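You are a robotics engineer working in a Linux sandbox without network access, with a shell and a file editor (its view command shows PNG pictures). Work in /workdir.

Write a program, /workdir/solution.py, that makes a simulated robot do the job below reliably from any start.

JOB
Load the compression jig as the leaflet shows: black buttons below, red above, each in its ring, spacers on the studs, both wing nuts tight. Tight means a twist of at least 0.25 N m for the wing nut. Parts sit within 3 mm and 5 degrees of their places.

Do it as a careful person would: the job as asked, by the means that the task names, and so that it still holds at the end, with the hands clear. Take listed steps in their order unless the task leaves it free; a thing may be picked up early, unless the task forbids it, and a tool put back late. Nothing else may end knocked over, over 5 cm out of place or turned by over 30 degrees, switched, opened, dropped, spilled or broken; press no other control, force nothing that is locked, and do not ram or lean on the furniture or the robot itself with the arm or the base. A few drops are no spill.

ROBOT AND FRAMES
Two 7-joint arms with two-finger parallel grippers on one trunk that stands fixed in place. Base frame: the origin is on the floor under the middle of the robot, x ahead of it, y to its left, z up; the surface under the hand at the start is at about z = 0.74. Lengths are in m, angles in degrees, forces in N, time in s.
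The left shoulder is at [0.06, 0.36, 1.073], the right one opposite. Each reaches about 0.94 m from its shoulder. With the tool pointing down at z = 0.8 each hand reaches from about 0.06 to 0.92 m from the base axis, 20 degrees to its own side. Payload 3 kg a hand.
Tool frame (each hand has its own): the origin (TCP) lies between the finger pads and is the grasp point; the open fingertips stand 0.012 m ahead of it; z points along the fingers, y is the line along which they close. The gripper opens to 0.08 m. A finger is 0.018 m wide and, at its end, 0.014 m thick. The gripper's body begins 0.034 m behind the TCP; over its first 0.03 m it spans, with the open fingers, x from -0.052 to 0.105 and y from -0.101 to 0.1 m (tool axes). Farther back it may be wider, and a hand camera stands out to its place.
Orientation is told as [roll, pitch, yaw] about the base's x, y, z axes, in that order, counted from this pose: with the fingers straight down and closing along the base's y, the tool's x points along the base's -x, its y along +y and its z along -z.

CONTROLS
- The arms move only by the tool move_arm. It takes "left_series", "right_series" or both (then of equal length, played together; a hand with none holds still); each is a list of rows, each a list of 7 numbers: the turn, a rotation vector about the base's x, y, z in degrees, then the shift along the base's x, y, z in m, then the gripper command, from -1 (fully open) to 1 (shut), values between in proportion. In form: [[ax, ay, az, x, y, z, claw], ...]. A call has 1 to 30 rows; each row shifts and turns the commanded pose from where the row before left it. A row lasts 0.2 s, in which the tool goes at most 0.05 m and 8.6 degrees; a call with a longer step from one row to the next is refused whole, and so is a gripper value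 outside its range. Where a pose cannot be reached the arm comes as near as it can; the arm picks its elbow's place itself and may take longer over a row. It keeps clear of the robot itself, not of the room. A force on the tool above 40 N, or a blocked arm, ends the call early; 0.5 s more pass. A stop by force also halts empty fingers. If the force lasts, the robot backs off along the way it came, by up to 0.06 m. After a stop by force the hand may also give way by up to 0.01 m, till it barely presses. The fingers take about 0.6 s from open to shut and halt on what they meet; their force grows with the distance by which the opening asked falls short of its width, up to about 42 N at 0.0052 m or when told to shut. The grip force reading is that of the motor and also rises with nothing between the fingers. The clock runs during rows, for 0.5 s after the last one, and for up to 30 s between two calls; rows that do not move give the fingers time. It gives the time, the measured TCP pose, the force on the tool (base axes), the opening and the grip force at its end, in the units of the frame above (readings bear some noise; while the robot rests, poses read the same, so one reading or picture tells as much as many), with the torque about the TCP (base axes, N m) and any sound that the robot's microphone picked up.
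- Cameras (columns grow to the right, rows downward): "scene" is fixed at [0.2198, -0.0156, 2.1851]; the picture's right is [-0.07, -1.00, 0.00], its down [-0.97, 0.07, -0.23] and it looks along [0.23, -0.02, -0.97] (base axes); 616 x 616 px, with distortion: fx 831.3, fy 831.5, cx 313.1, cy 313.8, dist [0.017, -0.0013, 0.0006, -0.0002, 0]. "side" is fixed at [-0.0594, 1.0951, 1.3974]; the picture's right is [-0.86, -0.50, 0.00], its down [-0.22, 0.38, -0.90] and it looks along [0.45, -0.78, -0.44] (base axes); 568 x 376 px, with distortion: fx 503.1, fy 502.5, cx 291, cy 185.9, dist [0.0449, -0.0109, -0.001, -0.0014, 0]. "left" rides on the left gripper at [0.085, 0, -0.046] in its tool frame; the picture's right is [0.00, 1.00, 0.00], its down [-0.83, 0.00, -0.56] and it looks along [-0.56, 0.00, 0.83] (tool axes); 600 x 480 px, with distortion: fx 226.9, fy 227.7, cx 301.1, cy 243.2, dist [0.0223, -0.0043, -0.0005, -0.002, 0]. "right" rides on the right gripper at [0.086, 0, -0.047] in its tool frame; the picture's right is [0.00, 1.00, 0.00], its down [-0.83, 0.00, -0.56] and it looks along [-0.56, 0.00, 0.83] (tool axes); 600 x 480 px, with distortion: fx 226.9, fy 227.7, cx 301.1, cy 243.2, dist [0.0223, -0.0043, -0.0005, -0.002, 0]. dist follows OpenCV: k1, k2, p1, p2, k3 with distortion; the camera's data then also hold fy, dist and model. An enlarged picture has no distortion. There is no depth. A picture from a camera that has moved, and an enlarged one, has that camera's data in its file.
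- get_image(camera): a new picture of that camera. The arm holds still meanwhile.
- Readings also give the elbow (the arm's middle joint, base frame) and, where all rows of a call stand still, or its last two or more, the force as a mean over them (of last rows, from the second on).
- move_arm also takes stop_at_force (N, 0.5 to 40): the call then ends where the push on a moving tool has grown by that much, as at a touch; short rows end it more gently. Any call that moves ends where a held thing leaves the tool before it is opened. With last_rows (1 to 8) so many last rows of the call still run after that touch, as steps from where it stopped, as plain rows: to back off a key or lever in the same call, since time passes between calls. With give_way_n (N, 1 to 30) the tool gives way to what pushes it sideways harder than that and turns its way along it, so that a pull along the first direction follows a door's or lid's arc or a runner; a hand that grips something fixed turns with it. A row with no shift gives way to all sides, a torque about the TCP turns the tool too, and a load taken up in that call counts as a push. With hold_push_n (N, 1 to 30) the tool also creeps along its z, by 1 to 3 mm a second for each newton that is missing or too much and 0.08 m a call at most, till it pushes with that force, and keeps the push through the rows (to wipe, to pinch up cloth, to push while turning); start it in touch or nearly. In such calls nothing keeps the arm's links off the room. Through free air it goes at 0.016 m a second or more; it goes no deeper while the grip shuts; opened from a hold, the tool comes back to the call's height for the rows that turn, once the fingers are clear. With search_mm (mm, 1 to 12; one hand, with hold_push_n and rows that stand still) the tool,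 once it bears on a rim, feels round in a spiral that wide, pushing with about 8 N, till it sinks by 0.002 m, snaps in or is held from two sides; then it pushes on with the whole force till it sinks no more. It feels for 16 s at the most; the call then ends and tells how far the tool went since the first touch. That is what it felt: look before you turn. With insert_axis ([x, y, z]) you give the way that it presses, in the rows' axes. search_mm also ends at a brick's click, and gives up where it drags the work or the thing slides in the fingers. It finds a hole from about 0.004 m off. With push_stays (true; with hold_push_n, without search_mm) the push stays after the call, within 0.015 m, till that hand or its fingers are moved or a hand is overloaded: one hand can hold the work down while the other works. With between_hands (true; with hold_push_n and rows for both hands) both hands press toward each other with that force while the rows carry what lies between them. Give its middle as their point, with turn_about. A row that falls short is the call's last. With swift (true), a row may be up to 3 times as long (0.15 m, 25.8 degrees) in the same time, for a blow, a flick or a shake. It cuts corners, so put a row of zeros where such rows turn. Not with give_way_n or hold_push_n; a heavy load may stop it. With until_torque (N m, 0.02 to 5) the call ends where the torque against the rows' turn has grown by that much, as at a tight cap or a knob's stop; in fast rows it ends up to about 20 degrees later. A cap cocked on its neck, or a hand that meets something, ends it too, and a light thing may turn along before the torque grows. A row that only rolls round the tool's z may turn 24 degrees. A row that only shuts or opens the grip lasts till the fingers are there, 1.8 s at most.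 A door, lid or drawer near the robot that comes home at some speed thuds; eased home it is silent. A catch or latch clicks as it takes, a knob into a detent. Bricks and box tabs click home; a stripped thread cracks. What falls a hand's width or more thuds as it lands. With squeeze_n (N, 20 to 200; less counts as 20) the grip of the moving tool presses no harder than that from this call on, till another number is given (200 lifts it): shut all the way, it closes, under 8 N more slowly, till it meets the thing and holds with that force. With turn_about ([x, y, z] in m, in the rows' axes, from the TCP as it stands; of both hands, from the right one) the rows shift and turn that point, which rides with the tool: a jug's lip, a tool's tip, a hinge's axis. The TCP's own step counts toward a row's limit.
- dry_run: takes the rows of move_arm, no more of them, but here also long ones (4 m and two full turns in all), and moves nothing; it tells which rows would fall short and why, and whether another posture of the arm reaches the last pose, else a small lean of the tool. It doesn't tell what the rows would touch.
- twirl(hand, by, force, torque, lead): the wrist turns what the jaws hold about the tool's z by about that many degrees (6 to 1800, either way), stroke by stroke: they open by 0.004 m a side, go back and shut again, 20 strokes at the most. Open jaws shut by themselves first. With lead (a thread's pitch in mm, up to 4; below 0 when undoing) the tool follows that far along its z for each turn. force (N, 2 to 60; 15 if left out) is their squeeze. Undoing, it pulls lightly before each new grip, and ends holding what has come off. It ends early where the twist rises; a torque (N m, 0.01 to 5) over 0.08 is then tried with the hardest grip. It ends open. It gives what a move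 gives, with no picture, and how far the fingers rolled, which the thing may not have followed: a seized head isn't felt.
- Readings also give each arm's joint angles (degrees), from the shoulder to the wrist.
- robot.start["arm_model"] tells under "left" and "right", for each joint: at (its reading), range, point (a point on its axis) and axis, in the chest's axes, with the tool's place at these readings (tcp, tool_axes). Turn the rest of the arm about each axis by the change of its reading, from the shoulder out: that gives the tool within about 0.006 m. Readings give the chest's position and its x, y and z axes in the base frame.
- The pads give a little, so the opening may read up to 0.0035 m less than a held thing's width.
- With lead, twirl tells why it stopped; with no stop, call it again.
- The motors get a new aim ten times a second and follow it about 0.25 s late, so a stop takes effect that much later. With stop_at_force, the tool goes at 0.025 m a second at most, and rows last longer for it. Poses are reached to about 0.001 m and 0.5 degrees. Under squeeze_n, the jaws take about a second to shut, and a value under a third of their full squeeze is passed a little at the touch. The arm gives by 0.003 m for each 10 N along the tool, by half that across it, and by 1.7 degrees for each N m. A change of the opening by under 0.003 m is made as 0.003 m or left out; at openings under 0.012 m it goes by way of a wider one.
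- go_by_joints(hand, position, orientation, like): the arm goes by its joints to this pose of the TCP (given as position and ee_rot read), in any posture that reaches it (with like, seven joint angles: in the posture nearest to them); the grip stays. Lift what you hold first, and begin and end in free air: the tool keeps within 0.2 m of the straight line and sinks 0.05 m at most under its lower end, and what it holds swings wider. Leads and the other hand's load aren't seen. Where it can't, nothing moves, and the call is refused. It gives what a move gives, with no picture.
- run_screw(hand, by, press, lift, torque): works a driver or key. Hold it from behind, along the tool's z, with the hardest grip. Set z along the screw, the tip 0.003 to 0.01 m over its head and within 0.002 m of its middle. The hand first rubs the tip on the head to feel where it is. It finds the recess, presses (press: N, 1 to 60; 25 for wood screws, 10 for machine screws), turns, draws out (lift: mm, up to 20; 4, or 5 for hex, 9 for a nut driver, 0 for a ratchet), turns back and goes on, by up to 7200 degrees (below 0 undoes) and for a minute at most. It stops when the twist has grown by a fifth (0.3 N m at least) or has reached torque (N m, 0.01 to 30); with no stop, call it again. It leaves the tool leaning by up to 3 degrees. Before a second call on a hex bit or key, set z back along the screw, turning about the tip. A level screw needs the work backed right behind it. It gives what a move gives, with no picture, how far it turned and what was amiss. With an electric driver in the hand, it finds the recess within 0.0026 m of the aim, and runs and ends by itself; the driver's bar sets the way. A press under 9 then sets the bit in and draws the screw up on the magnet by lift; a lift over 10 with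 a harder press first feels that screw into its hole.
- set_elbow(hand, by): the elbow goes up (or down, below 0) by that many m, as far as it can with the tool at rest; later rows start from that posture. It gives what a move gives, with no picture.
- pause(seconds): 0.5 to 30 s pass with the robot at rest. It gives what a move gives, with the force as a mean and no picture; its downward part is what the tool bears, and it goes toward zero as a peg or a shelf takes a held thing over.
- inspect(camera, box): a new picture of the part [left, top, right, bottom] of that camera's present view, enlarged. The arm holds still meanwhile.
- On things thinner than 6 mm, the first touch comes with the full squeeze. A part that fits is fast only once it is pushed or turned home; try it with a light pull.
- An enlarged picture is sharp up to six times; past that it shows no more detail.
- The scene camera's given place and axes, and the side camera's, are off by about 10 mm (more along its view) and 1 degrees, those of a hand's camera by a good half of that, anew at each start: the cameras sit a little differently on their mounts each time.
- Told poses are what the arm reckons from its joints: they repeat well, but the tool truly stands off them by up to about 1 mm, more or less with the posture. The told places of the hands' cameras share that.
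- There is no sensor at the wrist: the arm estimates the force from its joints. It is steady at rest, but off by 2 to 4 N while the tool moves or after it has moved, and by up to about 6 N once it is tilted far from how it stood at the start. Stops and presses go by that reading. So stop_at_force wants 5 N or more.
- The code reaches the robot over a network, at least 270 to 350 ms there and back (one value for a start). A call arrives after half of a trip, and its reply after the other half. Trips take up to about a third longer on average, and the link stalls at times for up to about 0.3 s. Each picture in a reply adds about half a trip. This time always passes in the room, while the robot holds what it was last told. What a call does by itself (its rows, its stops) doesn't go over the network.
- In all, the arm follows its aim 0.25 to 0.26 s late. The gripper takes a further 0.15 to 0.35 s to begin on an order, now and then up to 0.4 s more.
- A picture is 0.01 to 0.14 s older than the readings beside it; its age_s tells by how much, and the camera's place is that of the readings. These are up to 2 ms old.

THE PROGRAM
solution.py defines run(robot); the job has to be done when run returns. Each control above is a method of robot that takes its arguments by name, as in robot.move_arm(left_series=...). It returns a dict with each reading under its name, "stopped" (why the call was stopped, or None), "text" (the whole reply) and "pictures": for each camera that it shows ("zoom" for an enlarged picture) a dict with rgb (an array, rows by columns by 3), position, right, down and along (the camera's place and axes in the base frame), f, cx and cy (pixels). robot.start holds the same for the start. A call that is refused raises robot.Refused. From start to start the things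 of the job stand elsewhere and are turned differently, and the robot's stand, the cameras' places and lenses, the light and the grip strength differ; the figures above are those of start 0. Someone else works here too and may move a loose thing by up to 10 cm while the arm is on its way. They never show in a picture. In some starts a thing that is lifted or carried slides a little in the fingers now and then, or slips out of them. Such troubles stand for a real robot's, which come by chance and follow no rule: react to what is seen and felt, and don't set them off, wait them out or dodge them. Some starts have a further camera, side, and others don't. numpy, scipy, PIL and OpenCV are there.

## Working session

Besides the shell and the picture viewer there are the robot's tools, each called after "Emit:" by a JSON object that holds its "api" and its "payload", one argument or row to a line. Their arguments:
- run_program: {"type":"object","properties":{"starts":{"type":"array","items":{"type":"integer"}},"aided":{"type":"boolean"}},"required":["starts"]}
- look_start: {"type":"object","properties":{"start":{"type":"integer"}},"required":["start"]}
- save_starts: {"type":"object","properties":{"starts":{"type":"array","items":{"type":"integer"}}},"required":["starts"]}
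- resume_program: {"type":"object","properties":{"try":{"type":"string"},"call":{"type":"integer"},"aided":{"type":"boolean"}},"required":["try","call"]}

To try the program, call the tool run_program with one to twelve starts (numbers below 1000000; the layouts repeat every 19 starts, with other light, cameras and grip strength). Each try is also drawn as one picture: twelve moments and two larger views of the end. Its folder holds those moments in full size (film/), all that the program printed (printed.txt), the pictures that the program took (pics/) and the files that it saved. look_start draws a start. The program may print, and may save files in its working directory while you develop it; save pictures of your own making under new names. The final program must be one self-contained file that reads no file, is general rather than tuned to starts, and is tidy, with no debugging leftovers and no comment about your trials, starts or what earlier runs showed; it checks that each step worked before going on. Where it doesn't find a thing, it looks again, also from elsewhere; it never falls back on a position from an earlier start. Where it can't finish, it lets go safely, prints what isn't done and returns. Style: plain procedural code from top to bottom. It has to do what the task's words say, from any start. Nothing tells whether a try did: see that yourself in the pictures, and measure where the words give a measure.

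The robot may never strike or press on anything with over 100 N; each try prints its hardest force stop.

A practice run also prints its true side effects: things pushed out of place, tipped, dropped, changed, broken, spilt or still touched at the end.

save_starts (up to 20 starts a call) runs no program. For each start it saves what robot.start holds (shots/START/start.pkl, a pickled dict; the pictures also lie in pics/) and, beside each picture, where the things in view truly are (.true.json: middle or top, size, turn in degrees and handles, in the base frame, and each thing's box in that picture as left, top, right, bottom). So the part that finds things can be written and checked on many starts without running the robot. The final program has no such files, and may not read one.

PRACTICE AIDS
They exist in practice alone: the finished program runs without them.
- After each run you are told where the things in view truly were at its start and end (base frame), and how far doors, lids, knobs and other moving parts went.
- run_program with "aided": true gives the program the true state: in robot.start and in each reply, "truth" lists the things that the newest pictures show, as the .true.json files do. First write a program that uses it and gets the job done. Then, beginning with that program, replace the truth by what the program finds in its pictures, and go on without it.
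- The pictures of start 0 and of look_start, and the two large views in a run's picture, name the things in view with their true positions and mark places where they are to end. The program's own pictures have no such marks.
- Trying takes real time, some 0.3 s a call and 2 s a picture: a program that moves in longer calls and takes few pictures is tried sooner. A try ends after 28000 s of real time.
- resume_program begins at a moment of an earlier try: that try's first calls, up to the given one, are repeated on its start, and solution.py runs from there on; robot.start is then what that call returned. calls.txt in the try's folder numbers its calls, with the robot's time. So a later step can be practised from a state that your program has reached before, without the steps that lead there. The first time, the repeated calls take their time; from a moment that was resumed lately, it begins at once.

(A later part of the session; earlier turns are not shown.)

```bash
cd /workdir; cat src/g_handle* src/h_nuts* src/i_run*
```

```text
# ---------------------------------------------------------------- picking and placing
# A grip has the hand, the stance that takes the part, the part's pose in the tool's frame and its width.

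def obstacles(s, thing, place, radius=0.35):
    """Points on everything near a place but the thing itself."""
    points = np.vstack([s.clutter, skins_of(others(s, thing))])
    return points[np.hypot(*(points[:, :2] - place[:2]).T) < radius]


def finger_drop(axes):
    """How far the fingers' lowest corner lies under the tool's origin."""
    return 0.012 * abs(axes[2, 2]) + 0.009 * abs(axes[2, 0])


def body_drop(axes):
    """The same for the hand's body."""
    return -(hand_boxes(0.0)[:5] * axes[2]).min(1).sum(1).min()


def clearance(s, hand, stance, opening, points):
    """The least distance from the hand and wrist to the points, and from all but the fingers to the bench."""
    position, axes = tool_pose(stance)
    boxes, local = hand_boxes(opening), ((points - position) @ axes)[:, None]
    gaps = np.maximum(np.maximum(boxes[:, 0] - local, local - boxes[:, 1]), 0)
    wrist, axis = wrist_of(stance, s.shoulder[hand] + 0.25 * UP)
    balls = wrist + np.vstack([np.outer([-0.08, -0.04, 0, 0.04, 0.08], axis), 0.1 * (s.shoulder[hand] - wrist)])
    past_wrist = np.linalg.norm(points[:, None] - balls, axis=2).min(initial=balls[:, 2].min() - BENCH) - 0.064
    return min(np.sqrt((gaps ** 2).sum(2).min(initial=1)), position[2] - body_drop(axes) - BENCH, past_wrist)


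def crowding(gap):
    return 3 * ramp(gap, 0.012, 0.002) + ramp(gap, 0.03, 0.012) * 0.3


def grips(kind, pose):
    """The ways to take a part between the pads, each with a cost. Off-centre grips serve in tight places;
    a nut that lies on its side is taken by the tips of its wings, with the fingers square if one tip is at the bench."""
    bottom = spot(pose, SHAPES[kind].skin)[:, 2].min()
    angles = (0, 180) if kind in PLATES else (0, 180, 20, -20, 160, 200, 90, 270) if kind == "nut" else range(0, 360, 15)
    rolls, shifts = ((0, 4, -4, 8, -8), (0, 0.015, -0.015, 0.03, -0.03)) if kind in PLATES else ([0], (0, 0.0045, -0.0045))
    for angle, tilt, roll, shift in product(angles, (0, 10, -10, 20, -20, 27, -27, 33, 38, 43, 48), rolls, shifts):
        by_wings = kind == "nut" and angle % 180 == 90
        line = pose[1] @ towards(angle + 90)
        slope = np.degrees(np.arcsin(line[2]))
        axes = turn([0, 0, heading(line) - 90]) @ turn([0 if by_wings else slope + roll, 0, 0]) @ turn([0, tilt, 0]) @ FINGERS_DOWN
        middle = spot(pose, UP * (0.014 if by_wings else 0.006 if kind == "nut" else HEIGHT[kind] / 2))
        middle = middle + shift * (pose[1][:, 0] if kind in PLATES else towards(heading(line) + 90))
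        width = 0.041 if by_wings else WIDTH[kind]
        floor = (BENCH if kind in PLATES else bottom) + 0.002 + abs(axes[2, 1]) * (width / 2 + 0.02)
        rise = max(floor + finger_drop(axes) - middle[2], finger_drop(axes) - 0.007 if kind in PLATES else 0)
        if abs(slope) > 27 or rise > finger_drop(axes) + 0.0005 or (by_wings and abs(slope) > 10 and tilt):
            continue
        upward = np.cross(axes[:, 1], towards(heading(line) + 90))
        stance = stance_for((middle + upward * rise / upward[2], axes))
        frame = pose if kind == "nut" else nudged(pose, [0, 0, 0, 0, 0, angle])
        cost = (abs(tilt) / 20 + abs(roll) / 2 + abs(slope) / 5 + 3 * by_wings + 2 * (shift != 0) + 50 * max(abs(shift) - 0.015, 0)
                + 0.3 * (kind == "nut" and angle % 90 > 0))
        yield SimpleNamespace(stance=stance, hold=chained(inverse(tool_pose(stance)), frame), width=width, by_wings=by_wings, cost=cost)


def stance_at_seat(s, hand, seat, grip, thing):
    """The best stance that puts a held part on its seat, or None."""
    goal, best = chained(s.jig, upright(*seat.place)), (np.inf, None)
    if grip.by_wings:
        return None
    points = obstacles(s, thing, goal[0], 0.14)
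    for pose in turned_about(goal, (0, 180) if seat.kind in PLATES else range(0, 360, 15)):
        stance = stance_for(chained(pose, inverse(grip.hold)))
        floor = max(seat.place[2] + finger_drop(tool_pose(stance)[1]) + 0.0015, STUD_TOP - 0.0305 if seat.kind == "spacer" else 0)
        stance[2] = stance[2] if seat.kind in PLATES else max(stance[2], BENCH + floor)
        if np.abs(stance[3:5]).max() > (6 if seat.kind == "nut" else 22):
            return None
        if reachable(s, hand, stance) and reachable(s, hand, at_height(stance, TRAVEL_Z)):
            gap, wrist = clearance(s, hand, stance, grip.width + 0.009, points), wrist_turn(s, hand, stance)
            along = abs(wrap(stance[5] - heading(s.jig[1][:, 0]), 180))
            cost = crowding(gap) + (abs(wrist - 100) / 30 if seat.kind == "nut" else abs(wrist) / 200 + along / 200)
            if gap > 0.001 and cost < best[0]:
                best = cost, stance
    return best[1]


def times_blocked(s, stance):
    """How often the way down to a stance like this one was blocked."""
    return sum((np.abs(wrap(stance - other)) < [0.003, 0.003, 0.003, 3, 3, 20]).all() for other in s.blocked)


def best_grip(s, thing, seat, hands):
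    """The cheapest grip that is free of obstacles; one that reaches the seat too comes first."""
    points, options = obstacles(s, thing, thing.pose[0]), []
    for grip in grips(thing.kind, thing.pose):
        for hand in hands:
            if reachable(s, hand, grip.stance) and reachable(s, hand, grip.stance + np.r_[0.03 * UP, 0, 0, 0]):
                cost = (grip.cost + abs(wrist_turn(s, hand, grip.stance)) / 200 + abs(apart(grip.stance, s.shoulder[hand]) - 0.5)
                        + 0.2 * (hand != s.hand) + s.rng.uniform(0, 0.5) * max(thing.tries - 2, 0) + 5 * times_blocked(s, grip.stance))
                options.append((cost, SimpleNamespace(**vars(grip), hand=hand)))
    best, reaches = (np.inf, None), {}
    for cost, grip in sorted(options, key=lambda option: option[0]):
        if cost >= best[0]:
            break
        gap = clearance(s, grip.hand, grip.stance, grip.width + 0.012, points)
        if gap > 0.001:
            key = grip.hand, grip.by_wings, round(grip.hold[1][0, 2], 1), round(grip.hold[1][1, 2], 1)
            if key not in reaches:
                reaches[key] = stance_at_seat(s, grip.hand, seat, grip, thing) is not None
            cost += crowding(gap) + (0 if reaches[key] else 6 + least_lean(thing.kind, grip)[0] / 4)
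            if cost < best[0]:
                best = cost, grip
    return best[1]


def least_lean(kind, grip):
    """How nearly upright a held part can be put down, and the tilt of the tool for that."""
    options = []
    for tilt in range(-20, 53 if kind == "nut" else 41, 2):
        angle = lean(chained(tool_pose(np.r_[0, 0, 0, 0, tilt, 0]), grip.hold))
        options.append((angle if kind in ("nut", *PLATES) else min(angle, 180 - angle), tilt))
    return min(options)


def stance_at_bare_place(s, grip, thing, seat):
    """A stance that puts a held part down on the bare bench, where a hand that reaches its seat can take it."""
    hand, here = grip.hand, s.stance[grip.hand]
    tilt, goal = least_lean(thing.kind, grip)[1], spot(s.jig, seat.place)
    takers = [other for other in HANDS if spare_reach(s, other, np.r_[goal[:2], BENCH + 0.04, 0, 0, 0]) > 0.003] or HANDS
    size = np.abs(SHAPES[thing.kind].skin).max()
    options = []
    for place in GRID[::10, ::10][s.bare[::10, ::10] > size * 0.6 + 0.015]:
        if any(0.36 < apart(place, s.shoulder[other]) < 0.76 for other in takers):
            options.append((apart(place, here) + 0.3 * apart(place, goal) - 3 * min(s.bare[cell(place)], size + 0.05), place))
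    for _, place in sorted(options, key=lambda option: option[0]):
        points = obstacles(s, thing, place)
        for swing in sorted(range(-120, 121, 20), key=lambda angle: abs(angle - wrist_turn(s, hand, here))):
            stance = np.r_[place, 0, 0, tilt, easy_yaw(s, hand, np.r_[place, 0]) + swing]
            skin = spot(chained(tool_pose(stance), grip.hold), SHAPES[thing.kind].skin)
            axes = tool_pose(stance)[1]
            stance[2] = BENCH + max(-skin[:, 2].min(), finger_drop(axes) + 0.0025, body_drop(axes) + 0.007)
            room = np.linalg.norm(points[:, None, :2] - skin[::6, :2], axis=2).min(initial=1)
            if (room > 0.025 and min(s.bare[cell(point)] for point in skin[::6]) > 0.015 and reachable(s, hand, stance)
                    and clearance(s, hand, stance, grip.width + 0.02, points) > 0.006):
                return stance
    raise RuntimeError("there is no room to put a part down")


def holds(s, grip):
    return abs(s.now[grip.hand + "_width"] + 0.0012 - grip.width) < 0.0035


def let_go(s, hand, opening):
    set_jaws(s, hand, opening)
    move(s, hand, [within_reach(s, hand, at_height(s.stance[hand], s.stance[hand][2] + 0.04))], step=0.03)
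    s.grip = None


def way_out(s, thing):
    """The level shift that takes a part farthest from its neighbours and keeps it on the bench and within reach."""
    skin, points = spot(thing.pose, SHAPES[thing.kind].skin), obstacles(s, thing, thing.pose[0])
    beside = cKDTree(np.vstack([points[points[:, 2] > skin[:, 2].min() + 0.002, :2], [0, 0]]))

    def merit(shift):
        end = middle_of(thing) + shift
        room = [min(beside.query(skin[:, :2] + share * shift[:2])[0].min(), 0.03) for share in (0.2, 0.4, 0.7, 1)]
        reach = min(abs(apart(end, s.shoulder[hand]) - 0.55) for hand in HANDS)
        return sum(room) + 2 * min(s.inland[cell(end)], 0.06) - max(reach - 0.2, 0) + s.rng.uniform(0, 0.002 * thing.tries)

    return max(((0.06 if thing.kind in PLATES else 0.04) * towards(angle) for angle in range(0, 360, 15)), key=merit)


def drag_free(s, thing):
    """Presses the shut fingers on a part that no grip gets hold of and drags it to where it has more room.
    A steep plate is pressed on its upper edge."""
    skin, points = spot(thing.pose, SHAPES[thing.kind].skin), obstacles(s, thing, thing.pose[0])
    shift, best = np.r_[way_out(s, thing), 0, 0, 0], (np.inf, None, None)
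    uphill = 0.02 * np.sign(thing.pose[1][2, 1]) * (abs(thing.pose[1][2, 1]) > 0.6)
    offsets = [thing.pose[1] @ [x, uphill, 0] for x in (0, -0.04, 0.04)] if thing.kind in PLATES else [np.zeros(3)]
    for hand, offset, ahead, tilt, yaw in product(HANDS, offsets, (0, 0.1, 0.2), (0, 20, 35), range(0, 360, 20)):
        touch = middle_of(thing) + offset + ahead * shift[:3]
        touch[2] = skin[np.argsort(np.hypot(*(skin - touch)[:, :2].T))[:12], 2].max()
        axes = tool_pose(np.r_[touch, 0, tilt, yaw])[1]
        stance = np.r_[touch - axes @ [-0.009 * (tilt > 0), 0, 0.012], 0, tilt, yaw]
        cost = (tilt / 20 + 30 * np.linalg.norm(offset) + (40 if uphill else 4) * ahead
                + abs(wrist_turn(s, hand, stance)) / 200 + 5 * times_blocked(s, stance))
        if cost < best[0] and all(reachable(s, hand, other) for other in (stance, stance + shift, at_height(stance, stance[2] + 0.02))):
            gap = min(clearance(s, hand, stance + share * shift, 0.0, points) for share in (0, 0.5, 1))
            if gap > 0.001 and cost + crowding(gap) < best[0]:
                best = cost + crowding(gap), hand, stance
    _, hand, stance = best
    if hand is None:
        s.blanks.append((thing.kind, thing.pose[0]))
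    else:
        make_way(s, hand)
        s.hand, s.opening[hand] = hand, 0.0
        s.blocked.append(stance)
        above, below = at_height(stance, stance[2] + 0.02), at_height(stance, stance[2] - 0.008)
        if not travel(s, hand, above) and move(s, hand, [below], step=0.001, stop_at_force=6):
            pressed = at_height(stance, s.stance[hand][2] - (0.003 if thing.kind in PLATES else 0.0013))
            move(s, hand, [pressed, pressed + shift], step=0.004, stop_at_force=20)
        let_go(s, hand, 0.0)
        s.dropped.add(thing.kind)
        s.checked = False
    survey(s)


def approach(s, thing, seat):
    """Looks at a part closely with the hand that is to take it; gives the grip, or None."""
    thing.tries += 1
    if thing.tries > 12:
        raise RuntimeError(f"a part ({thing.kind}) cannot be taken")
    grip = best_grip(s, thing, seat, HANDS)
    hand = s.hand = grip.hand if grip else min(HANDS, key=lambda name: abs(apart(thing.pose[0], s.shoulder[name]) - 0.5))
    make_way(s, hand)
    s.opening[hand] = 0.08
    travel(s, hand, lookout(s, hand, thing.pose[0], grip.stance[5] if grip else easy_yaw(s, hand, thing.pose[0])))
    if not examine(s, hand, thing):
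        s.blanks.append((thing.kind, thing.pose[0]))
        survey(s)
        return None
    for empty in s.seats:
        if empty.kind == thing.kind and not empty.filled and sits_well(empty, chained(inverse(s.jig), thing.pose)):
            count_as_seated(s, thing, empty)
            return None
    grip = best_grip(s, thing, seat, HANDS)
    if grip is None or thing.misses >= 3:
        return drag_free(s, thing)
    s.hand = grip.hand
    return grip if s.hand == hand else None


def count_as_seated(s, thing, seat):
    s.loose = [other for other in s.loose if other is not thing]
    seat.filled = upright(*seat.place[:2], seat.place[2] + 0.006 * (seat.kind == "nut"))


def level_plate(s, grip):
    """Turns a held plate level about its highest edge, so that it comes off a stud without binding."""
    pose = chained(tool_pose(s.stance[grip.hand]), grip.hold)
    level = upright(*pose[0][:2], spot(pose, SHAPES["top"].skin)[:, 2].max() - HEIGHT["top"], heading(pose[1][:, 0]))
    move(s, grip.hand, [stance_for(chained(level, inverse(grip.hold)))], step=0.004, stop_at_force=20)


def pick_up(s, thing, grip):
    """Goes down on a part and grips it; tells whether the jaws have it. For a grip by the wings it feels for the bench first."""
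    hand, z = grip.hand, grip.stance[2]
    s.opening[hand] = grip.width + 0.012
    above, low = at_height(grip.stance, z + 0.025), at_height(grip.stance, z + 0.003 * grip.by_wings)
    if travel(s, hand, above) or move(s, hand, [low], stop_at_force=10):
        s.blocked.append(grip.stance)
    else:
        if grip.by_wings:
            move(s, hand, [at_height(grip.stance, z - 0.005)], step=0.0006, stop_at_force=7)
            move(s, hand, [at_height(s.stance[hand], s.stance[hand][2] + 0.0006)])
        set_jaws(s, hand, 0.0)
        if holds(s, grip):
            s.grip = grip
            if thing.kind in PLATES and lean(thing.pose) > 2.5:
                level_plate(s, grip)
            return True
    thing.misses += 1
    let_go(s, hand, grip.width + 0.014)
    return False


def follow_slide(s, thing, grip):
    """Looks at the held part and corrects the hold for how it has slid; tells whether it was seen well.
    A small part counts as tipped only where that explains the picture much better."""
    tool, plate = tool_pose(s.stance[grip.hand]), thing.kind in PLATES
    pose, found = chained(tool, grip.hold), []
    view = snap(s, grip.hand, spot(pose, SHAPES[thing.kind].skin))
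< truncated lines 270-293 >
...tance that seats it, or None."""
    hand = grip.hand
    stance = stance_at_seat(s, hand, seat, grip, thing)
    if stance is None:
        return None
    over = at_height(stance, TRAVEL_Z)
    if thing.kind in PLATES:
        over[:3] += 0.075 * s.jig[1][:, 1] * np.sign((s.shoulder[hand] - s.jig[0]) @ s.jig[1][:, 1])
    if travel(s, hand, within_reach(s, hand, over)) or not holds(s, grip) or not follow_slide(s, thing, grip):
        return None
    held = [(thing.kind, chained(tool_pose(s.stance[hand]), grip.hold))]
    if not place_jig(s, [snap(s, hand, spot(s.jig, SHAPES["jig"].skin))], held=held):
        s.checked = False
        return None
    return stance_at_seat(s, hand, seat, grip, thing)


def feel_for_stud(s, hand, kind, radius):
    """Lets a hole that bears on a stud's shoulder find the stud. The robot's search pushes on till it is
    stopped, which with a spacer would be by the palm, so a spacer is only rubbed round once."""
    if kind == "spacer":
        low = at_height(s.stance[hand], s.stance[hand][2] - 0.0015)
        move(s, hand, [low + np.r_[radius * towards(angle), 0, 0, 0] for angle in range(0, 361, 45)] + [low])
    else:
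        play(s, hand, [np.zeros(6)] * 2, hold_push_n=6, search_mm=3)


def centre_button(s, seat, hand):
    """Looks at a held button that bears on its seat and shifts it to the middle of its ring."""
    place = chained(s.jig, upright(*seat.place))
    view = snap(s, hand, spot(place, SHAPES[seat.kind].skin), 0.025)
    button, quality = fit([view], SHAPES[seat.kind], [place], solids_of(stacked(s)), LEVEL, 0.004, 0.0005)
    slack = [0.002, 0.002, 0.0002, 0.1, 0.1, 0.5]
    jig, jig_quality = fit([view], stack_shape(s), [s.jig], solids_of([(seat.kind, button)]), slack, 0.002, 0.0005)
    shift, here = np.r_[(spot(jig, seat.place) - button[0])[:2], 0, 0, 0, 0], s.stance[hand]
    if quality > 0.42 and jig_quality > 0.5 and np.linalg.norm(shift) > 0.0005:
        raised = at_height(here, here[2] + 0.004)
        move(s, hand, [raised, raised + shift, at_height(here + shift, here[2] + 0.0005)], step=0.004)


def lower_onto_seat(s, seat, grip, stance):
    """Lowers a held part gently, feeling for the studs if it has holes; tells whether it got down."""
    hand, depth = grip.hand, stance[2] - spot(tool_pose(stance), grip.hold[0])[2]
    above = at_height(stance, stance[2] + 0.015 if seat.kind in BUTTONS else BENCH + STUD_TOP + depth + 0.005)
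    if travel(s, hand, above) or not holds(s, grip):
        return False
    lowest = stance[2] + {"nut": 0.0095, "spacer": 0.008, "middle": 0.0025, "top": 0.0025}.get(seat.kind, 0.004)
    for radius in (0, 0.0013, 0.0023):
        if radius:
            feel_for_stud(s, hand, seat.kind, radius)
            stance = np.r_[s.stance[hand][:2], stance[2:]]
        if holds(s, grip):
            move(s, hand, [at_height(stance, stance[2] - (0.0012 if seat.kind in BUTTONS else 0.0005))], stop_at_force=8)
        if s.stance[hand][2] < lowest or seat.kind in BUTTONS or not holds(s, grip):
            break
    return holds(s, grip) and s.stance[hand][2] < lowest


def seat_part(s, thing, seat, grip):
    """Puts a held part on its seat; tells whether it got there."""
    for _ in range(3):
        stance = carry_to_seat(s, thing, seat, grip) if holds(s, grip) else None
        if stance is None:
            return False
        if lower_onto_seat(s, seat, grip, stance):
            if seat.kind in BUTTONS:
                centre_button(s, seat, grip.hand)
            elif seat.kind == "nut":
                start_nut(s, grip)
            count_as_seated(s, thing, seat)
            let_go(s, grip.hand, grip.width + 0.009)
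            s.checked = False
            return True
    return False


def bring(s, thing, seat):
    """Takes a part to its seat. One that cannot go there at once, or that lies astray on the jig, goes to a bare place."""
    grip = approach(s, thing, seat)
    if grip is None or not pick_up(s, thing, grip):
        return
    if not lies_on_jig(s, thing) and seat_part(s, thing, seat, grip):
        return
    if not holds(s, grip) or not put_down(s, thing, seat, grip):
        s.dropped.add(thing.kind)
        s.checked = False
        let_go(s, grip.hand, grip.width + 0.009)
        survey(s)


# ---------------------------------------------------------------- wing nuts
# The jaws take a nut by the flats of its hub, which stand LEAD ahead of the wings. The torque reading
# runs up to 0.3 N m over the true twist while the wrist turns, so TIGHT stands for 0.5 N m or more.

PITCH, LEAD, TIGHT = 0.00125, 22.5, 0.8
ON_STUD = [0.0002, 0.0002, 0.003, 0.4, 0.4, 6]


def spin(s, hand, axis, by, pace):
    """Turns the tool clockwise about an upright axis, sinking with the thread; tells whether the twist stopped it."""
    count = int(np.ceil(by / pace))
    offset = (s.stance[hand][:3] - axis) * [1, 1, 0]
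    path = np.round([turn([0, 0, -angle]) @ offset - offset - UP * PITCH * angle / 360 for angle in np.linspace(0, by, count + 1)], 4)
    return "torque" in (play(s, hand, [np.r_[0, 0, -by / count, shift] for shift in np.diff(path, axis=0)], until_torque=TIGHT) or "")


def start_nut(s, grip):
    here = s.stance[grip.hand]
    spin(s, grip.hand, spot(tool_pose(here), grip.hold[0]), np.clip(wrist_turn(s, grip.hand, here) + 135, 10, 220), 7.5)


def over_nut(s, hand, seat):
    """The stance that has a nut's hub between the jaws, with room for the wrist to turn."""
    place = spot(s.jig, np.r_[seat.place[:2], max(seat.filled[0][2], seat.place[2] + 0.001) + 0.0145])
    yaw, easy = heading(s.jig[1] @ seat.filled[1][:, 0]) - LEAD, easy_yaw(s, hand, place)
    return np.r_[place, 0, 0, easy + wrap(yaw - easy - 45, 180) + 45]


def nut_hand(s, seat):
    """Chooses the hand for a nut, keeping to the present one where it reaches, and makes way for it."""
    s.hand = max(HANDS, key=lambda hand: min(spare_reach(s, hand, over_nut(s, hand, seat)), 0.002) + 0.001 * (hand == s.hand))
    make_way(s, s.hand)
    return s.hand


def nut_guesses(jig, seat, rises, turns):
    z, yaw = seat.filled[0][2], heading(seat.filled[1][:, 0])
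    return [chained(jig, upright(*seat.place[:2], z + rise, yaw + angle)) for rise, angle in product(rises, turns)]


def see_nut(s, seat):
    """Looks at the jig and at the nut on a stud, first across its wings; tells whether both were seen."""
    for attempt, swing in enumerate((-65, 0, -90, -30)):
        if attempt == 2:
            survey(s)
        hand = nut_hand(s, seat)
        stance = over_nut(s, hand, seat)
        s.opening[hand] = 0.032
        travel(s, hand, lookout(s, hand, stance[:3], stance[5] + swing, BENCH + 0.125))
        view = snap(s, hand, spot(s.jig, np.vstack([SHAPES["jig"].skin, spot(seat.filled, SHAPES["nut"].skin)])))
        if not place_jig(s, [view]):
            continue
        screens = solids_of([part for part in stacked(s) if part[0] in ("jig", "top")])
        guesses = nut_guesses(s.jig, seat, (0, -0.002, 0.002), range(0, 180, 10))
        pose, quality = fit([view], SHAPES["nut"], guesses, screens, ON_STUD, 0, 0.001)
        if quality > 0.45:
            seat.filled = chained(inverse(s.jig), pose)
            return True
    return False


def stroke(s, seat, by, pace):
    """Turns a nut that has just been seen. Gives how far it went and whether it is tight: the twist
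    has stopped the wrist, and the hub has prised the jaws a little apart."""
    hand, stance = s.hand, over_nut(s, s.hand, seat)
    turned, tight = 0, False
    if not move(s, hand, [at_height(stance, BENCH + 0.105)]) and not move(s, hand, [stance], stop_at_force=10):
        width, wrist = set_jaws(s, hand, 0.0), wrist_turn(s, hand, stance)
        tight = spin(s, hand, stance[:3], min(by, wrist + 140), pace) and s.now[hand + "_width"] > width + 0.0002
        turned = wrist - wrist_turn(s, hand, s.stance[hand])
    let_go(s, hand, 0.032)
    seat.filled = nudged(seat.filled, [0, 0, -PITCH * turned / 360, 0, 0, -turned])
    return turned, tight


def run_nut_down(s, seat):
    """Spins a nut down till it nearly meets the top plate. One that is not on its stud counts as dropped."""
    for _ in range(24):
        if not see_nut(s, seat):
            seat.filled = None
            s.dropped.add("nut")
            return survey(s)
        if seat.filled[0][2] < seat.place[2] + 0.0016:
            seat.run_down = s.checked = True
            return None
        stroke(s, seat, 180, 20)
    raise RuntimeError("a wing nut does not run down its stud")


def side_stances(s):
    """Hands and stances, with the jaws shut, from which a camera sees the stack's long side from low down."""
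    points = obstacles(s, None, s.jig[0])
    for hand, side in product(sorted(HANDS, key=lambda name: name != s.hand), (90, -90)):
        yaw = heading(s.jig[1][:, 0]) + side
        stance = np.r_[s.jig[0] - 0.05 * towards(yaw) + 0.08 * UP, 0, -30, yaw]
        in_reach = reachable(s, hand, stance) and reachable(s, hand, at_height(stance, TRAVEL_Z))
        if in_reach and clearance(s, hand, stance, 0.0, points) > 0.01:
            yield hand, stance


def gauge_nuts(s, nuts):
    """The gaps between the nuts and the top plate, from the side where they show best, or else as seen from above."""
    for hand, stance in side_stances(s):
        make_way(s, hand)
        s.opening[hand] = 0.0
        travel(s, hand, stance)
        view = snap(s, hand, spot(s.jig, SHAPES["jig"].skin), 0.01)
        guesses = turned_about(s.jig, (0, -3, 3))
        jig, quality = fit([view], SHAPES["jig"], guesses, solids_of(stacked(s)[1:]), [0.003, 0.003, 0.001, 0.3, 0.3, 2])
        plate = chained(jig, upright(0, 0, nuts[0].place[2] - HEIGHT["top"]))
        found = [fit([view], SHAPES["top"], [plate], [], [0.001, 0.001, 0.0005, 0.2, 0.2, 1], 0, 0.001)]
        for seat in nuts:
            view = snap(s, hand, spot(chained(jig, seat.filled), SHAPES["nut"].skin), 0.006, 0.00012)
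            guesses = nut_guesses(jig, seat, np.arange(-0.002, 0.003, 0.0005), range(-15, 16, 5))
            found.append(fit([view], SHAPES["nut"], guesses, [], [0.0007, 0.0007, 0.003, 0.4, 0.4, 6], 0.001, 0.0005))
        if min(quality, *[score for _, score in found]) > SURE:
            return [chained(inverse(found[0][0]), pose)[0][2] - HEIGHT["top"] for pose, _ in found[1:]]
    return [seat.filled[0][2] - seat.place[2] for seat in nuts]


def tighten(s):
    """Brings both nuts down to the plate, then tightens them by turns and in short strokes, so that the plate stays level."""
    nuts = [seat for seat in s.seats if seat.kind == "nut"]
    to_go, tight = [360 * gap / PITCH for gap in gauge_nuts(s, nuts)], [False, False]
    for _ in range(40):
        k = tight.index(False) if any(tight) else int(np.argmax(to_go))
        expected = heading(nuts[k].filled[1][:, 0])
        if not see_nut(s, nuts[k]):
            raise RuntimeError("a wing nut is not seen on its stud")
        to_go[k] += wrap(heading(nuts[k].filled[1][:, 0]) - expected, 180)
        by = np.clip(to_go[k] - min(to_go[1 - k] - 35, 0), 70, 180)
        turned, tight[k] = stroke(s, nuts[k], by, 20 if to_go[k] > by else 10)
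        to_go[k] -= turned
        if all(tight):
            return
    raise RuntimeError("the wing nuts did not come tight")


# ---------------------------------------------------------------- the job

def leaflet_seats():
    """The parts' places on the jig, in the leaflet's order."""
    seats, z = [], BASE_TOP
    for button, plate in zip(BUTTONS, PLATES):
        seats += [("spacer", x, z) for x in STUDS] + [(button, x, z) for x in RINGS] + [(plate, 0.0, z + HEIGHT[button])]
        z += HEIGHT[button] + HEIGHT[plate]
    seats += [("nut", x, z) for x in STUDS]
    return [SimpleNamespace(kind=kind, place=np.array([x, 0.0, z]), filled=None, run_down=False) for kind, x, z in seats]


def set_up(robot):
    """The state that all steps share. Of the work it holds the jig's pose, its seats, whether the stack is checked,
    the loose parts, the kinds that have been dropped, the sightings that came to nothing and the stances that were blocked."""
    start = robot.start
    s = SimpleNamespace(robot=robot, now=start, rng=np.random.default_rng(0),
                        hand=HANDS[0], grip=None, stance={}, opening={}, shoulder={}, told_mount={}, mount_error={}, lens={},
                        jig=None, seats=leaflet_seats(), checked=True, loose=[], dropped=set(), blanks=[], blocked=[])
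    for hand in HANDS:
        picture = start["pictures"][hand]
        s.stance[hand], s.opening[hand], s.mount_error[hand] = reading(s, hand), 0.08, np.zeros(6)
        s.shoulder[hand] = np.array(start["chest position"]) + start["arm_model"][hand]["point"][0]
        s.told_mount[hand] = chained(inverse(tool_pose(s.stance[hand])), told_camera(picture))
        s.lens[hand] = as_view(s, hand, picture)
    return s


def load_jig(s):
    """Fills the seats in their order. After each part or mishap the jig is cleared of strays and the stack is checked."""
    searches = 0
    for _ in range(8 * len(s.seats)):
        empty = [seat for seat in s.seats if not seat.filled]
        astray = [thing for thing in s.loose if lies_on_jig(s, thing)]
        high = [seat for seat in s.seats if seat.kind == "nut" and seat.filled and not seat.run_down]
        if astray:
            thing = max(astray, key=lambda part: (-(part.tries // 3), middle_of(part)[2]))
            bring(s, thing, next(seat for seat in empty if seat.kind == thing.kind))
        elif high:
            run_nut_down(s, high[0])
        elif not s.checked:
            check_stack(s)
        elif not empty:
            return
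        elif any(thing.kind == empty[0].kind for thing in s.loose):
            parts = [thing for thing in s.loose if thing.kind == empty[0].kind]
            bring(s, min(parts, key=lambda part: apart(part.pose[0], spot(s.jig, empty[0].place)) + part.tries // 4), empty[0])
        elif searches < 6:
            searches += 1
            survey(s)
        else:
            raise RuntimeError(f"a part ({empty[0].kind}) is not found within reach")
    raise RuntimeError("too many attempts failed")


def give_up(s, trouble):
    """Says what is left undone, puts a held part back where it was taken from and lets go."""
    missing = [seat.kind for seat in s.seats if not seat.filled]
    print(f"Not done: {trouble}. Parts not in place: {', '.join(missing) or 'none'}. The wing nuts are not tight.")
    if s.grip:
        travel(s, s.hand, at_height(s.grip.stance, s.grip.stance[2] + 0.012))
        move(s, s.hand, [s.grip.stance], stop_at_force=8)
    let_go(s, s.hand, min(s.now[s.hand + "_width"] + 0.012, 0.08))


def run(robot):
    s = set_up(robot)
    try:
        get_bearings(s)
        load_jig(s)
        tighten(s)
        print("The jig is loaded and both wing nuts are tight.")
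    except Exception as trouble:
        give_up(s, trouble)
    for hand in HANDS:
        park(s, hand)
```

```bash
cd /workdir; sed -n 262,300p src/g_handle.py; cat dev/env.py; cat dev/build.py; cat dev/debug.py; cat dev/exp11.py; cat dev/exp8.py
```

```text
def follow_slide(s, thing, grip):
    """Looks at the held part and corrects the hold for how it has slid; tells whether it was seen well.
    A small part counts as tipped only where that explains the picture much better."""
    tool, plate = tool_pose(s.stance[grip.hand]), thing.kind in PLATES
    pose, found = chained(tool, grip.hold), []
    view = snap(s, grip.hand, spot(pose, SHAPES[thing.kind].skin))
    for tilts, give in (([0], 3 if plate else 0.2), ([-18, -12, -6, 6, 12, 18], 3)):
        guesses = [nudged(pose, [0, 0, z, 0, tilt, 0]) for z in np.arange(-0.008, 0.003, 0.001) for tilt in tilts]
        slack = [0.004, 0.001, 0.003, 6, give, 1] if plate else [0.0001, 0.001, 0.003, 0.2, give, 3]
        found.append(fit([view], SHAPES[thing.kind], guesses, [], slack, 0.004 * plate, 0.001))
    seen, quality = found[int(found[1][1] > found[0][1] + 0.2)]
    if quality > 0.4:
        grip.hold = chained(inverse(tool), seen)
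    return quality > 0.4


def put_down(s, thing, seat, grip):
    """Puts a held part on a bare place, from where it can be taken anew; tells whether it got there."""
    stance = stance_at_bare_place(s, grip, thing, seat)
    if travel(s, grip.hand, at_height(stance, stance[2] + 0.012)) or not holds(s, grip):
        return False
    move(s, grip.hand, [stance], stop_at_force=8)
    pose = chained(tool_pose(s.stance[grip.hand]), grip.hold)
    thing.pose = upright(*spot(pose, UP * HEIGHT[thing.kind] / 2)[:2], BENCH, heading(pose[1][:, 0]))
    let_go(s, grip.hand, grip.width + 0.02)
    return True


def carry_to_seat(s, thing, seat, grip):
    """Brings a held part to its seat and looks at both; gives the stance that seats it, or None."""
    hand = grip.hand
    stance = stance_at_seat(s, hand, seat, grip, thing)
    if stance is None:
        return None
    over = at_height(stance, TRAVEL_Z)
    if thing.kind in PLATES:
        over[:3] += 0.075 * s.jig[1][:, 1] * np.sign((s.shoulder[hand] - s.jig[0]) @ s.jig[1][:, 1])
import sys,glob; sys.path.insert(0,'/workdir/dev')
from lib import *
for f in sorted(glob.glob('/workdir/src/[a-y]_*.py')): exec(compile(open(f).read(),f,'exec'))
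stance_of=reading
KIND={'compression jig':'jig','spacer ring':'spacer','rubber button':'black','middle plate':'middle','top plate':'top','wing nut':'nut'}
def state(start):
    st=pickle.load(open(f'/workdir/shots/{start%19}/start.pkl','rb'))
    s=SimpleNamespace(now=st,told_mount={},mount_error={h:np.zeros(6) for h in HANDS},shoulder={h:np.array([0.06,0.36*SIDE[h],1.073]) for h in HANDS})
    for h in HANDS:
        p,R=tool_pose(stance_of(s,h)); c=st['pictures'][h]; A=np.array([c['right'],c['down'],c['along']]).T; U,_,V=np.linalg.svd(A)
        s.told_mount[h]=((c['position']-p)@R,R.T@U@V)
    return s
def view_of(s,l):
    s.now=l['read']; return as_view(s,l['hand'],l)
def true_pose(t):
    return upright(t['centre'][0],t['centre'][1],t['foot_top_z'][0],t['yaw'])
def draw(view,kind,pose,screens=[],scale=2,crop=None,im=None):
    pts,n,pa=seen_edges(view,SHAPES[kind] if isinstance(kind,str) else kind,pose,screens); uv=project(view,spot(pose,pts))
    if im is None: im=cv2.resize(np.clip(view.rgb*170/np.percentile(view.rgb,80),0,255).astype('u1'),None,fx=scale,fy=scale,interpolation=cv2.INTER_CUBIC)
    for q in uv: cv2.circle(im,tuple(int(x) for x in np.round((q+0.5)*scale-0.5)),1,(0,255,0),-1)
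    if crop:
        c=((project(view,spot(pose,[0,0,0.008]))+0.5)*scale).astype(int); c=np.clip(c,crop,np.array(im.shape[1::-1])-crop)
        im=im[c[1]-crop:c[1]+crop,c[0]-crop:c[0]+crop]
    return im
def replay(run):
    """state + function giving view n of a debug log"""
    st=int(run.split('start')[-1])%19
    s=set_up(SimpleNamespace(start=pickle.load(open(f'/workdir/shots/{st}/start.pkl','rb'))))
    L=load(f'/workdir/runs/{run}/log.pkl')
    for l in L[:2]:
        s.now=l['read']; s.told_mount[l['hand']]=chained(inverse(tool_pose(stance_of(s,l['hand']))),told_camera(l)); s.lens[l['hand']]=as_view(s,l['hand'],l)
    last={l['hand']:l['mount'] for l in L}
    def view(n,final=True):
        l=L[n]; s.now=l['read']; s.stance={h:reading(s,h) for h in HANDS}; s.mount_error[l['hand']]=last[l['hand']] if final else l['mount']; s.jig=l['jig']
        for x,f in zip(s.seats,l['filled']): x.filled=f
        s.loose=[loose_part(k,p) for k,p in l['loose']]
        return as_view(s,l['hand'],l)
    return s,L,view
def P(t):
    a=[float(x) for x in t.replace('|',' ').strip('<>').split()]
    return np.array(a[:3])/1e3,Rotation.from_euler('xyz',a[3:],degrees=True).as_matrix()
def draw_hand(v,s,im,scale):
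    tool=tool_pose(stance_of(s,v.hand))
    for lo,hi in hand_boxes(s.now[v.hand+'_width'])[5:]:
        C=np.array(list(product(*zip(lo,hi)))); uv=project(v,spot(tool,C))*scale
        for i in range(8):
            for j in range(i):
                if (C[i]!=C[j]).sum()==1: cv2.line(im,tuple(uv[i].astype(int).tolist()),tuple(uv[j].astype(int).tolist()),(255,0,255),1)
    return im
import sys,glob
t=''.join(open(f).read() for f in sorted(glob.glob('/workdir/src/[a-y]_*.py')))
for a in sys.argv[1:]: t+=open('/workdir/dev/%s.py'%('debug' if a=='dev' else a)).read()
compile(t,'solution.py','exec'); open('/workdir/solution.py','w').write(t); print(t.count('\n'),'lines')


# ======== dev-only logging wrapper
import re, pickle, time, traceback, functools
_L = open('log.txt', 'w'); _V = []; stance_of = reading; _D = SimpleNamespace(depth=0, calls=0, truth=None, s=None)
def _f(x):
    if isinstance(x, tuple) and len(x) == 2 and isinstance(x[1], np.ndarray) and x[1].shape == (3, 3):
        e = Rotation.from_matrix(x[1]).as_euler('xyz', degrees=True)
        return '<%.1f %.1f %.1f|%.1f %.1f %.1f>' % (*(x[0] * 1e3), *e)
    if isinstance(x, np.ndarray) and x.shape == (6,): return '[%.1f %.1f %.1f|%.1f %.1f %.1f]' % (*(x[:3] * 1e3), *x[3:])
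    if isinstance(x, np.ndarray): return str(np.round(x, 4).tolist()) if x.size < 5 else '#'
    if isinstance(x, (float, np.floating)): return '%.3g' % x
    if isinstance(x, SimpleNamespace):
        d = vars(x)
        if 'robot' in d: return ''
        if 'rgb' in d: return 'v%d' % d.get('n', -1)
        if 'place' in d: return 'seat(%s %.0f %s)' % (x.kind, x.place[0] * 1e3, _f(x.filled))
        if 'hold' in d: return 'grip(%s %s hold %s)' % (x.hand, _f(x.stance), _f(x.hold))
        if 'pose' in d: return '%s%s' % (x.kind, _f(x.pose))
    if isinstance(x, (list, tuple)): return '(' + ' '.join(_f(y) for y in x) + ')' if len(x) < 5 else '(%s ..%d)' % (_f(x[0]), len(x))
    if isinstance(x, dict): return ' '.join('%s=%s' % (k, _f(v)) for k, v in x.items())
    return re.sub(r'stopped in row (\d+) \(\w+ hand\): ([^;]{0,45}).*', r'STOP\1 \2', str(x))
def _log(t): _L.write('  ' * _D.depth + t + '\n'); _L.flush()
def _wrap(name, pre):
    fn = globals()[name]
    def w(*a, **k):
        real = a
        if name == 'fit': a = (a[0], next((n for n, x in SHAPES.items() if x is a[1]), 'jig'), *a[2:])
        head = name + ' ' + ' '.join(_f(x) for x in (a[:2] if name in ('fit', 'colour_agrees') else a)) + ' ' + _f(k)
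        if pre: _log('%s @%d' % (head, _D.calls)); _D.depth += 1
        try: r = fn(*real, **k)
        finally: _D.depth -= pre
        s = _D.s; extra = ''
        if name in ('move', 'spin', 'set_jaws') or (name == 'play' and 'search_mm' in k):
            h = a[1]; extra = ' at %s w%.1f F%s M%s' % (_f(stance_of(s, h)), s.now[h + '_width'] * 1e3, s.now[h + '_ft_force'], s.now[h + '_moment'][2])
            if name == 'move':
                off = a[2][-1] - stance_of(s, h); head = 'move %s %s %s' % (h[0], _f(a[2][-1]), _f(k))
                extra = ' off %.1f %.1f %.1f|%.1f' % (*(off[:3] * 1e3), np.abs(wrap(off[3:])).max()) + (extra if r or k.get('stop_at_force') else '')
                drift = wrap(SIDE[h] * wrist_turn(s, h, stance_of(s, h)) - 45 - s.now[h + '_joint angles'][6])
                if abs(drift) > 30: extra += ' DRIFT %.0f %s' % (drift, s.now[h + '_joint angles'])
                if np.linalg.norm(off[:3]) > 0.006 and not r: extra += ' SHORT ' + s.now['text'][:300].replace('\n', ' ')
            if name == 'play': head = 'search'
        elif name == 'play': return r
        if name == 'fit' and _D.truth:
            c = spot(r[0], [0, 0, HEIGHT.get(a[1], 0.073) / 2]); nm = {'jig': 'com', 'black': 'rub', 'red': 'rub', 'nut': 'win'}.get(a[1], a[1][:3])
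            ts = [t for t in _D.truth if t['name'].startswith(nm)]
            if ts:
                t = min(ts, key=lambda t: np.linalg.norm(c - t['centre'])); extra = ' vs truth %s tilt %s yaw %s' % (np.round((c - t['centre']) * 1e3, 1), t.get('tilt'), t.get('yaw'))
        if name == 'take_stock': extra = ' jig %s loose %s' % (_f(s.jig), ' '.join('%s(%.0f %.0f)' % (t.kind, *(t.pose[0][:2] * 1e3)) for t in s.loose))
        if name == 'calibrate': extra = ' mount ' + _f(s.mount_error[a[1]])
        if name == 'follow_slide':
            extra = ' hold ' + _f(a[2].hold); tool = tool_pose(s.stance[a[2].hand]); ts = [t for t in _D.truth or [] if np.linalg.norm(t['centre'] - tool[0]) < 0.03]
            if ts: extra += ' TRUE %s tilt %s' % (np.round((ts[0]['centre'] - tool[0]) @ tool[1] * 1e3, 1), ts[0]['tilt'])
        if name == 'check_seat': extra = ' ' + _f(a[2])
        _log(('' if pre else head) + '-> ' + (name + ' ' if pre else '') + _f(r) + extra)
        return r
    globals()[name] = w
_order, _as_view, _set_up, _run = order, as_view, set_up, run
def order(s, name, **k):
    _D.calls += 1; e0 = s.now.get(k.get('hand', '') + '_elbow')
    r = _order(s, name, **k)
    if name == 'set_elbow': _log('ELBOW @%d %s %s -> %s off %s %s' % (_D.calls, k['hand'], e0, r[k['hand'] + '_elbow'], _f(reading(s, k['hand']) - s.stance[k['hand']]), r['text'][:120].split('\n')[0]))
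    if r.get('truth') and name in ('get_image', 'inspect'): _D.truth = r['truth']
    if r.get('stopped') and not re.search('changed by as much|torque grew|it sank', r['stopped']): _log('ODDSTOP @%d t%.0f %s %s' % (_D.calls, r['clock'], r['stopped'][:150], ' '.join(_f(reading(s, h)) for h in HANDS)))
    if r.get('sound') or 'thud' in r.get('text', '') or 'crack' in r.get('text', ''): _log('SOUND ' + str(re.findall('heard: (.*)', r['text'])))
    return r
def as_view(s, hand, picture):
    v = _as_view(s, hand, picture); v.n = len(_V)
    _V.append(dict(picture, rgb=cv2.imencode('.jpg', picture['rgb'], [cv2.IMWRITE_JPEG_QUALITY, 97, cv2.IMWRITE_JPEG_SAMPLING_FACTOR, cv2.IMWRITE_JPEG_SAMPLING_FACTOR_444])[1], hand=hand, truth=_D.truth, mount=s.mount_error[hand], call=_D.calls,
                   jig=s.jig, filled=[x.filled for x in s.seats], loose=[(t.kind, t.pose) for t in s.loose], read={k: x for k, x in s.now.items() if k not in ('pictures', 'text', 'truth', 'arm_model')}))
    return v
def set_up(robot):
    _D.s = _set_up(robot); return _D.s
for _n in 'fit move spin play set_jaws take_stock best_grip strays stance_at_bare_place colour_agrees way_out'.split():
    if _n in globals(): _wrap(_n, 0)
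for _n in 'calibrate survey examine check_stack check_seat approach seat_part gauge_nuts pick_up follow_slide put_down carry_to_seat lower_onto_seat bring see_nut stroke centre_button feel_for_stud measure run_nut_down tighten drag_free level_plate'.split():
    if _n in globals(): _wrap(_n, 1)
_give_up = give_up
def give_up(s, trouble):
    _log(traceback.format_exc()); _give_up(s, trouble)
def _evaluate(robot):
    T = robot.get_image(camera='scene').get('truth') or []
    J = [t for t in T if t['name'] == 'compression jig']
    if not J: return
    jp = upright(*J[0]['centre'][:2], BENCH, J[0]['yaw']); out = []; worst = 0
    for seat in _D.s.seats:
        nm = {'black': 'rub', 'red': 'rub', 'nut': 'win'}.get(seat.kind, seat.kind[:3])
        q = min(((np.array(t['centre']) - jp[0]) @ jp[1] - seat.place - UP * HEIGHT[seat.kind] / 2 for t in T if t['name'].startswith(nm)), key=np.linalg.norm, default=UP) * 1e3
        if seat.kind in BUTTONS: out.append('%.1f' % np.hypot(*q[:2]))
        elif seat.kind == 'nut': out.append('n%.1f' % q[2])
        worst = max(worst, np.linalg.norm(q))
    _L.write('EVAL worst %.1f: %s\n' % (worst, ' '.join(out)))
def run(robot):
    t0 = time.time()
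    try: _run(robot)
    except Exception:
        _log(traceback.format_exc()); print(traceback.format_exc()[-300:])
    if _D.truth: _evaluate(robot)
    _L.write('STACK ' + ' '.join(_f(x) for x in _D.s.seats) + '\n'); _log('END sim %.0f s, real %.0f s, %d calls' % (_D.s.now['clock'], time.time() - t0, _D.calls))
    pickle.dump(_V, open('log.pkl', 'wb'))

# ======== dev experiment: side views of a stack with seeded button offsets (all loops bounded)
_seats0 = leaflet_seats; _R = np.random.default_rng()
def leaflet_seats():
    seats = [x for x in _seats0() if x.kind != 'nut']
    for level in BUTTONS:
        row = [x for x in seats if x.kind == level]
        for _ in range(200):
            off = [_R.choice([0, 0.002, 0.003, 0.0045]) * towards(_R.uniform(0, 360)) for x in row]
            P = [x.place + o for x, o in zip(row, off)]
            if min(apart(P[0], P[1]), apart(P[0], P[2])) > 0.031 and max(abs(p[0]) for p in P) < 0.0385: break
        for x, p in zip(row, P): x.place = p
    return seats
def tighten(s):
    points = obstacles(s, None, s.jig[0])
    for side in (90, -90):
        for tilt in (-10, -30, -52):
            yaw = heading(s.jig[1][:, 0]) + side
            stance = np.r_[s.jig[0] - 0.05 * towards(yaw) + 0.08 * UP, 0, tilt, yaw]
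            hands = [h for h in sorted(HANDS, key=lambda name: name != s.hand) if reachable(s, h, stance) and reachable(s, h, at_height(stance, TRAVEL_Z)) and clearance(s, h, stance, 0.0, points) > 0.01]
            if not hands:
                _log('SIDE %d %d none' % (side, tilt)); continue
            hand = s.hand = hands[0]; make_way(s, hand); s.opening[hand] = 0.0
            r = travel(s, hand, stance)
            v = snap(s, hand, spot(s.jig, SHAPES['jig'].skin), 0.01)
            for x in (-0.0175, 0.0175):
                snap(s, hand, spot(s.jig, [[x - 0.034, 0, 0.018], [x + 0.034, 0, 0.05], [x, 0.024, 0.018], [x, -0.024, 0.018]]), 0.004, 0.00012)
            snap(s, hand, spot(s.jig, [[-0.055, 0, 0.018], [0.055, 0, 0.05], [0, 0.024, 0.018], [0, -0.024, 0.018]]), 0.004, 0.00012)
            _log('SIDE %d %d v%d %s' % (side, tilt, v.n, r))

# ======== dev experiment: tightening pace, with seeded off-centre buttons (all loops bounded)
import json
_X = open('cyc.txt', 'w'); _T0 = time.time(); _seats0 = leaflet_seats
SEED, CYCLES = 0.0, 3
STRATS = [(70, 10, 0.8), (70, 23, 0.8)]
def leaflet_seats():
    seats = _seats0()
    for seat in seats:
        if seat.kind == 'red' and seat.place[0] < 0.01: seat.place[1] = SEED
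    return seats
def _note(**k): _X.write(json.dumps(k) + '\n'); _X.flush()
def _look(s, seat):
    if not see_nut(s, seat): raise RuntimeError('nut not seen')
    _note(t='pos', truth=[(t['name'][:3], t['centre'], t['yaw'], t['tilt']) for t in _D.truth if t['name'][:3] in ('com', 'rub', 'win', 'top', 'mid')])
def _unstroke(s, seat, by):
    hand, stance = s.hand, over_nut(s, s.hand, seat)
    easy = easy_yaw(s, hand, stance); wrist = wrap(stance[5] + 2 * LEAD - easy + 45, 180) - 45
    stance[5] = easy + wrist; by = min(by, 138 - wrist)
    if not travel(s, hand, at_height(stance, BENCH + 0.115)) and not move(s, hand, [stance], stop_at_force=10):
        set_jaws(s, hand, 0.0); count = int(np.ceil(by / 23))
        play(s, hand, [np.r_[0, 0, by / count, 0, 0, z] for z in np.diff(np.round(np.linspace(0, PITCH * by / 360, count + 1), 4))])
    let_go(s, hand, 0.032)
    seat.filled = nudged(seat.filled, [0, 0, PITCH * by / 360, 0, 0, by])
    return by
def tighten(s):
    global TIGHT
    nuts = [seat for seat in s.seats if seat.kind == 'nut']; first = int(abs(s.jig[0][0]) * 1e6) % len(STRATS)
    to_go = [360 * gap / PITCH for gap in gauge_nuts(s, nuts)]
    for cycle in range(CYCLES + 1):
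        if time.time() - _T0 > 2400: break
        least, pace, TIGHT = STRATS[(cycle + first) % len(STRATS)]
        if cycle:
            _note(t='loosen')
            for by in (90, 90, 90):
                for k in (0, 1):
                    _look(s, nuts[k]); done = _unstroke(s, nuts[k], by); to_go[k] += done; _note(t='un', k=k, by=float(done))
        tight = [False, False]
        _look(s, nuts[0]); _note(t='cyc', least=least, pace=pace, limit=TIGHT, to_go=[float(x) for x in to_go])
        for _ in range(30):
            k = tight.index(False) if any(tight) else int(np.argmax(to_go))
            expected = heading(nuts[k].filled[1][:, 0]); _look(s, nuts[k])
            slip = wrap(heading(nuts[k].filled[1][:, 0]) - expected, 180); to_go[k] += slip
            by = np.clip(to_go[k] - min(to_go[1 - k] - least / 2, 0), least, 180)
            turned, tight[k] = stroke(s, nuts[k], by, 20 if to_go[k] > by else pace); to_go[k] -= turned
            _note(t='str', k=k, by=float(by), turned=float(turned), slip=float(slip), tight=bool(tight[k]), w=_D.spun[0], stop=_D.spun[1], F=_D.spun[2], M=_D.spun[3])
            del _V[200:]
            if all(tight): break
        for k in (0, 1):
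            expected = heading(nuts[k].filled[1][:, 0]); _look(s, nuts[k]); to_go[k] += wrap(heading(nuts[k].filled[1][:, 0]) - expected, 180)
        _note(t='end', to_go=[float(x) for x in to_go])
        if cycle < 2:
            stance = over_nut(s, s.hand, nuts[1])
            if not move(s, s.hand, [at_height(stance, BENCH + 0.105)]) and not move(s, s.hand, [stance], stop_at_force=10):
                set_jaws(s, s.hand, 0.0); order(s, 'pause', seconds=10)
            let_go(s, s.hand, 0.032); _note(t='str', k=1, by=0, turned=0, slip=0, tight=True, w=0, stop=False, F=0, M=0); _look(s, nuts[1]); _note(t='held')
_spin8 = spin
def spin(s, hand, *a):
    r = _spin8(s, hand, *a); _D.spun = (s.now[hand + '_width'], bool(r), s.now[hand + '_ft_force'], s.now[hand + '_moment'][2]); return r
_D.spun = (0, False, [0, 0, 0], 0)
```

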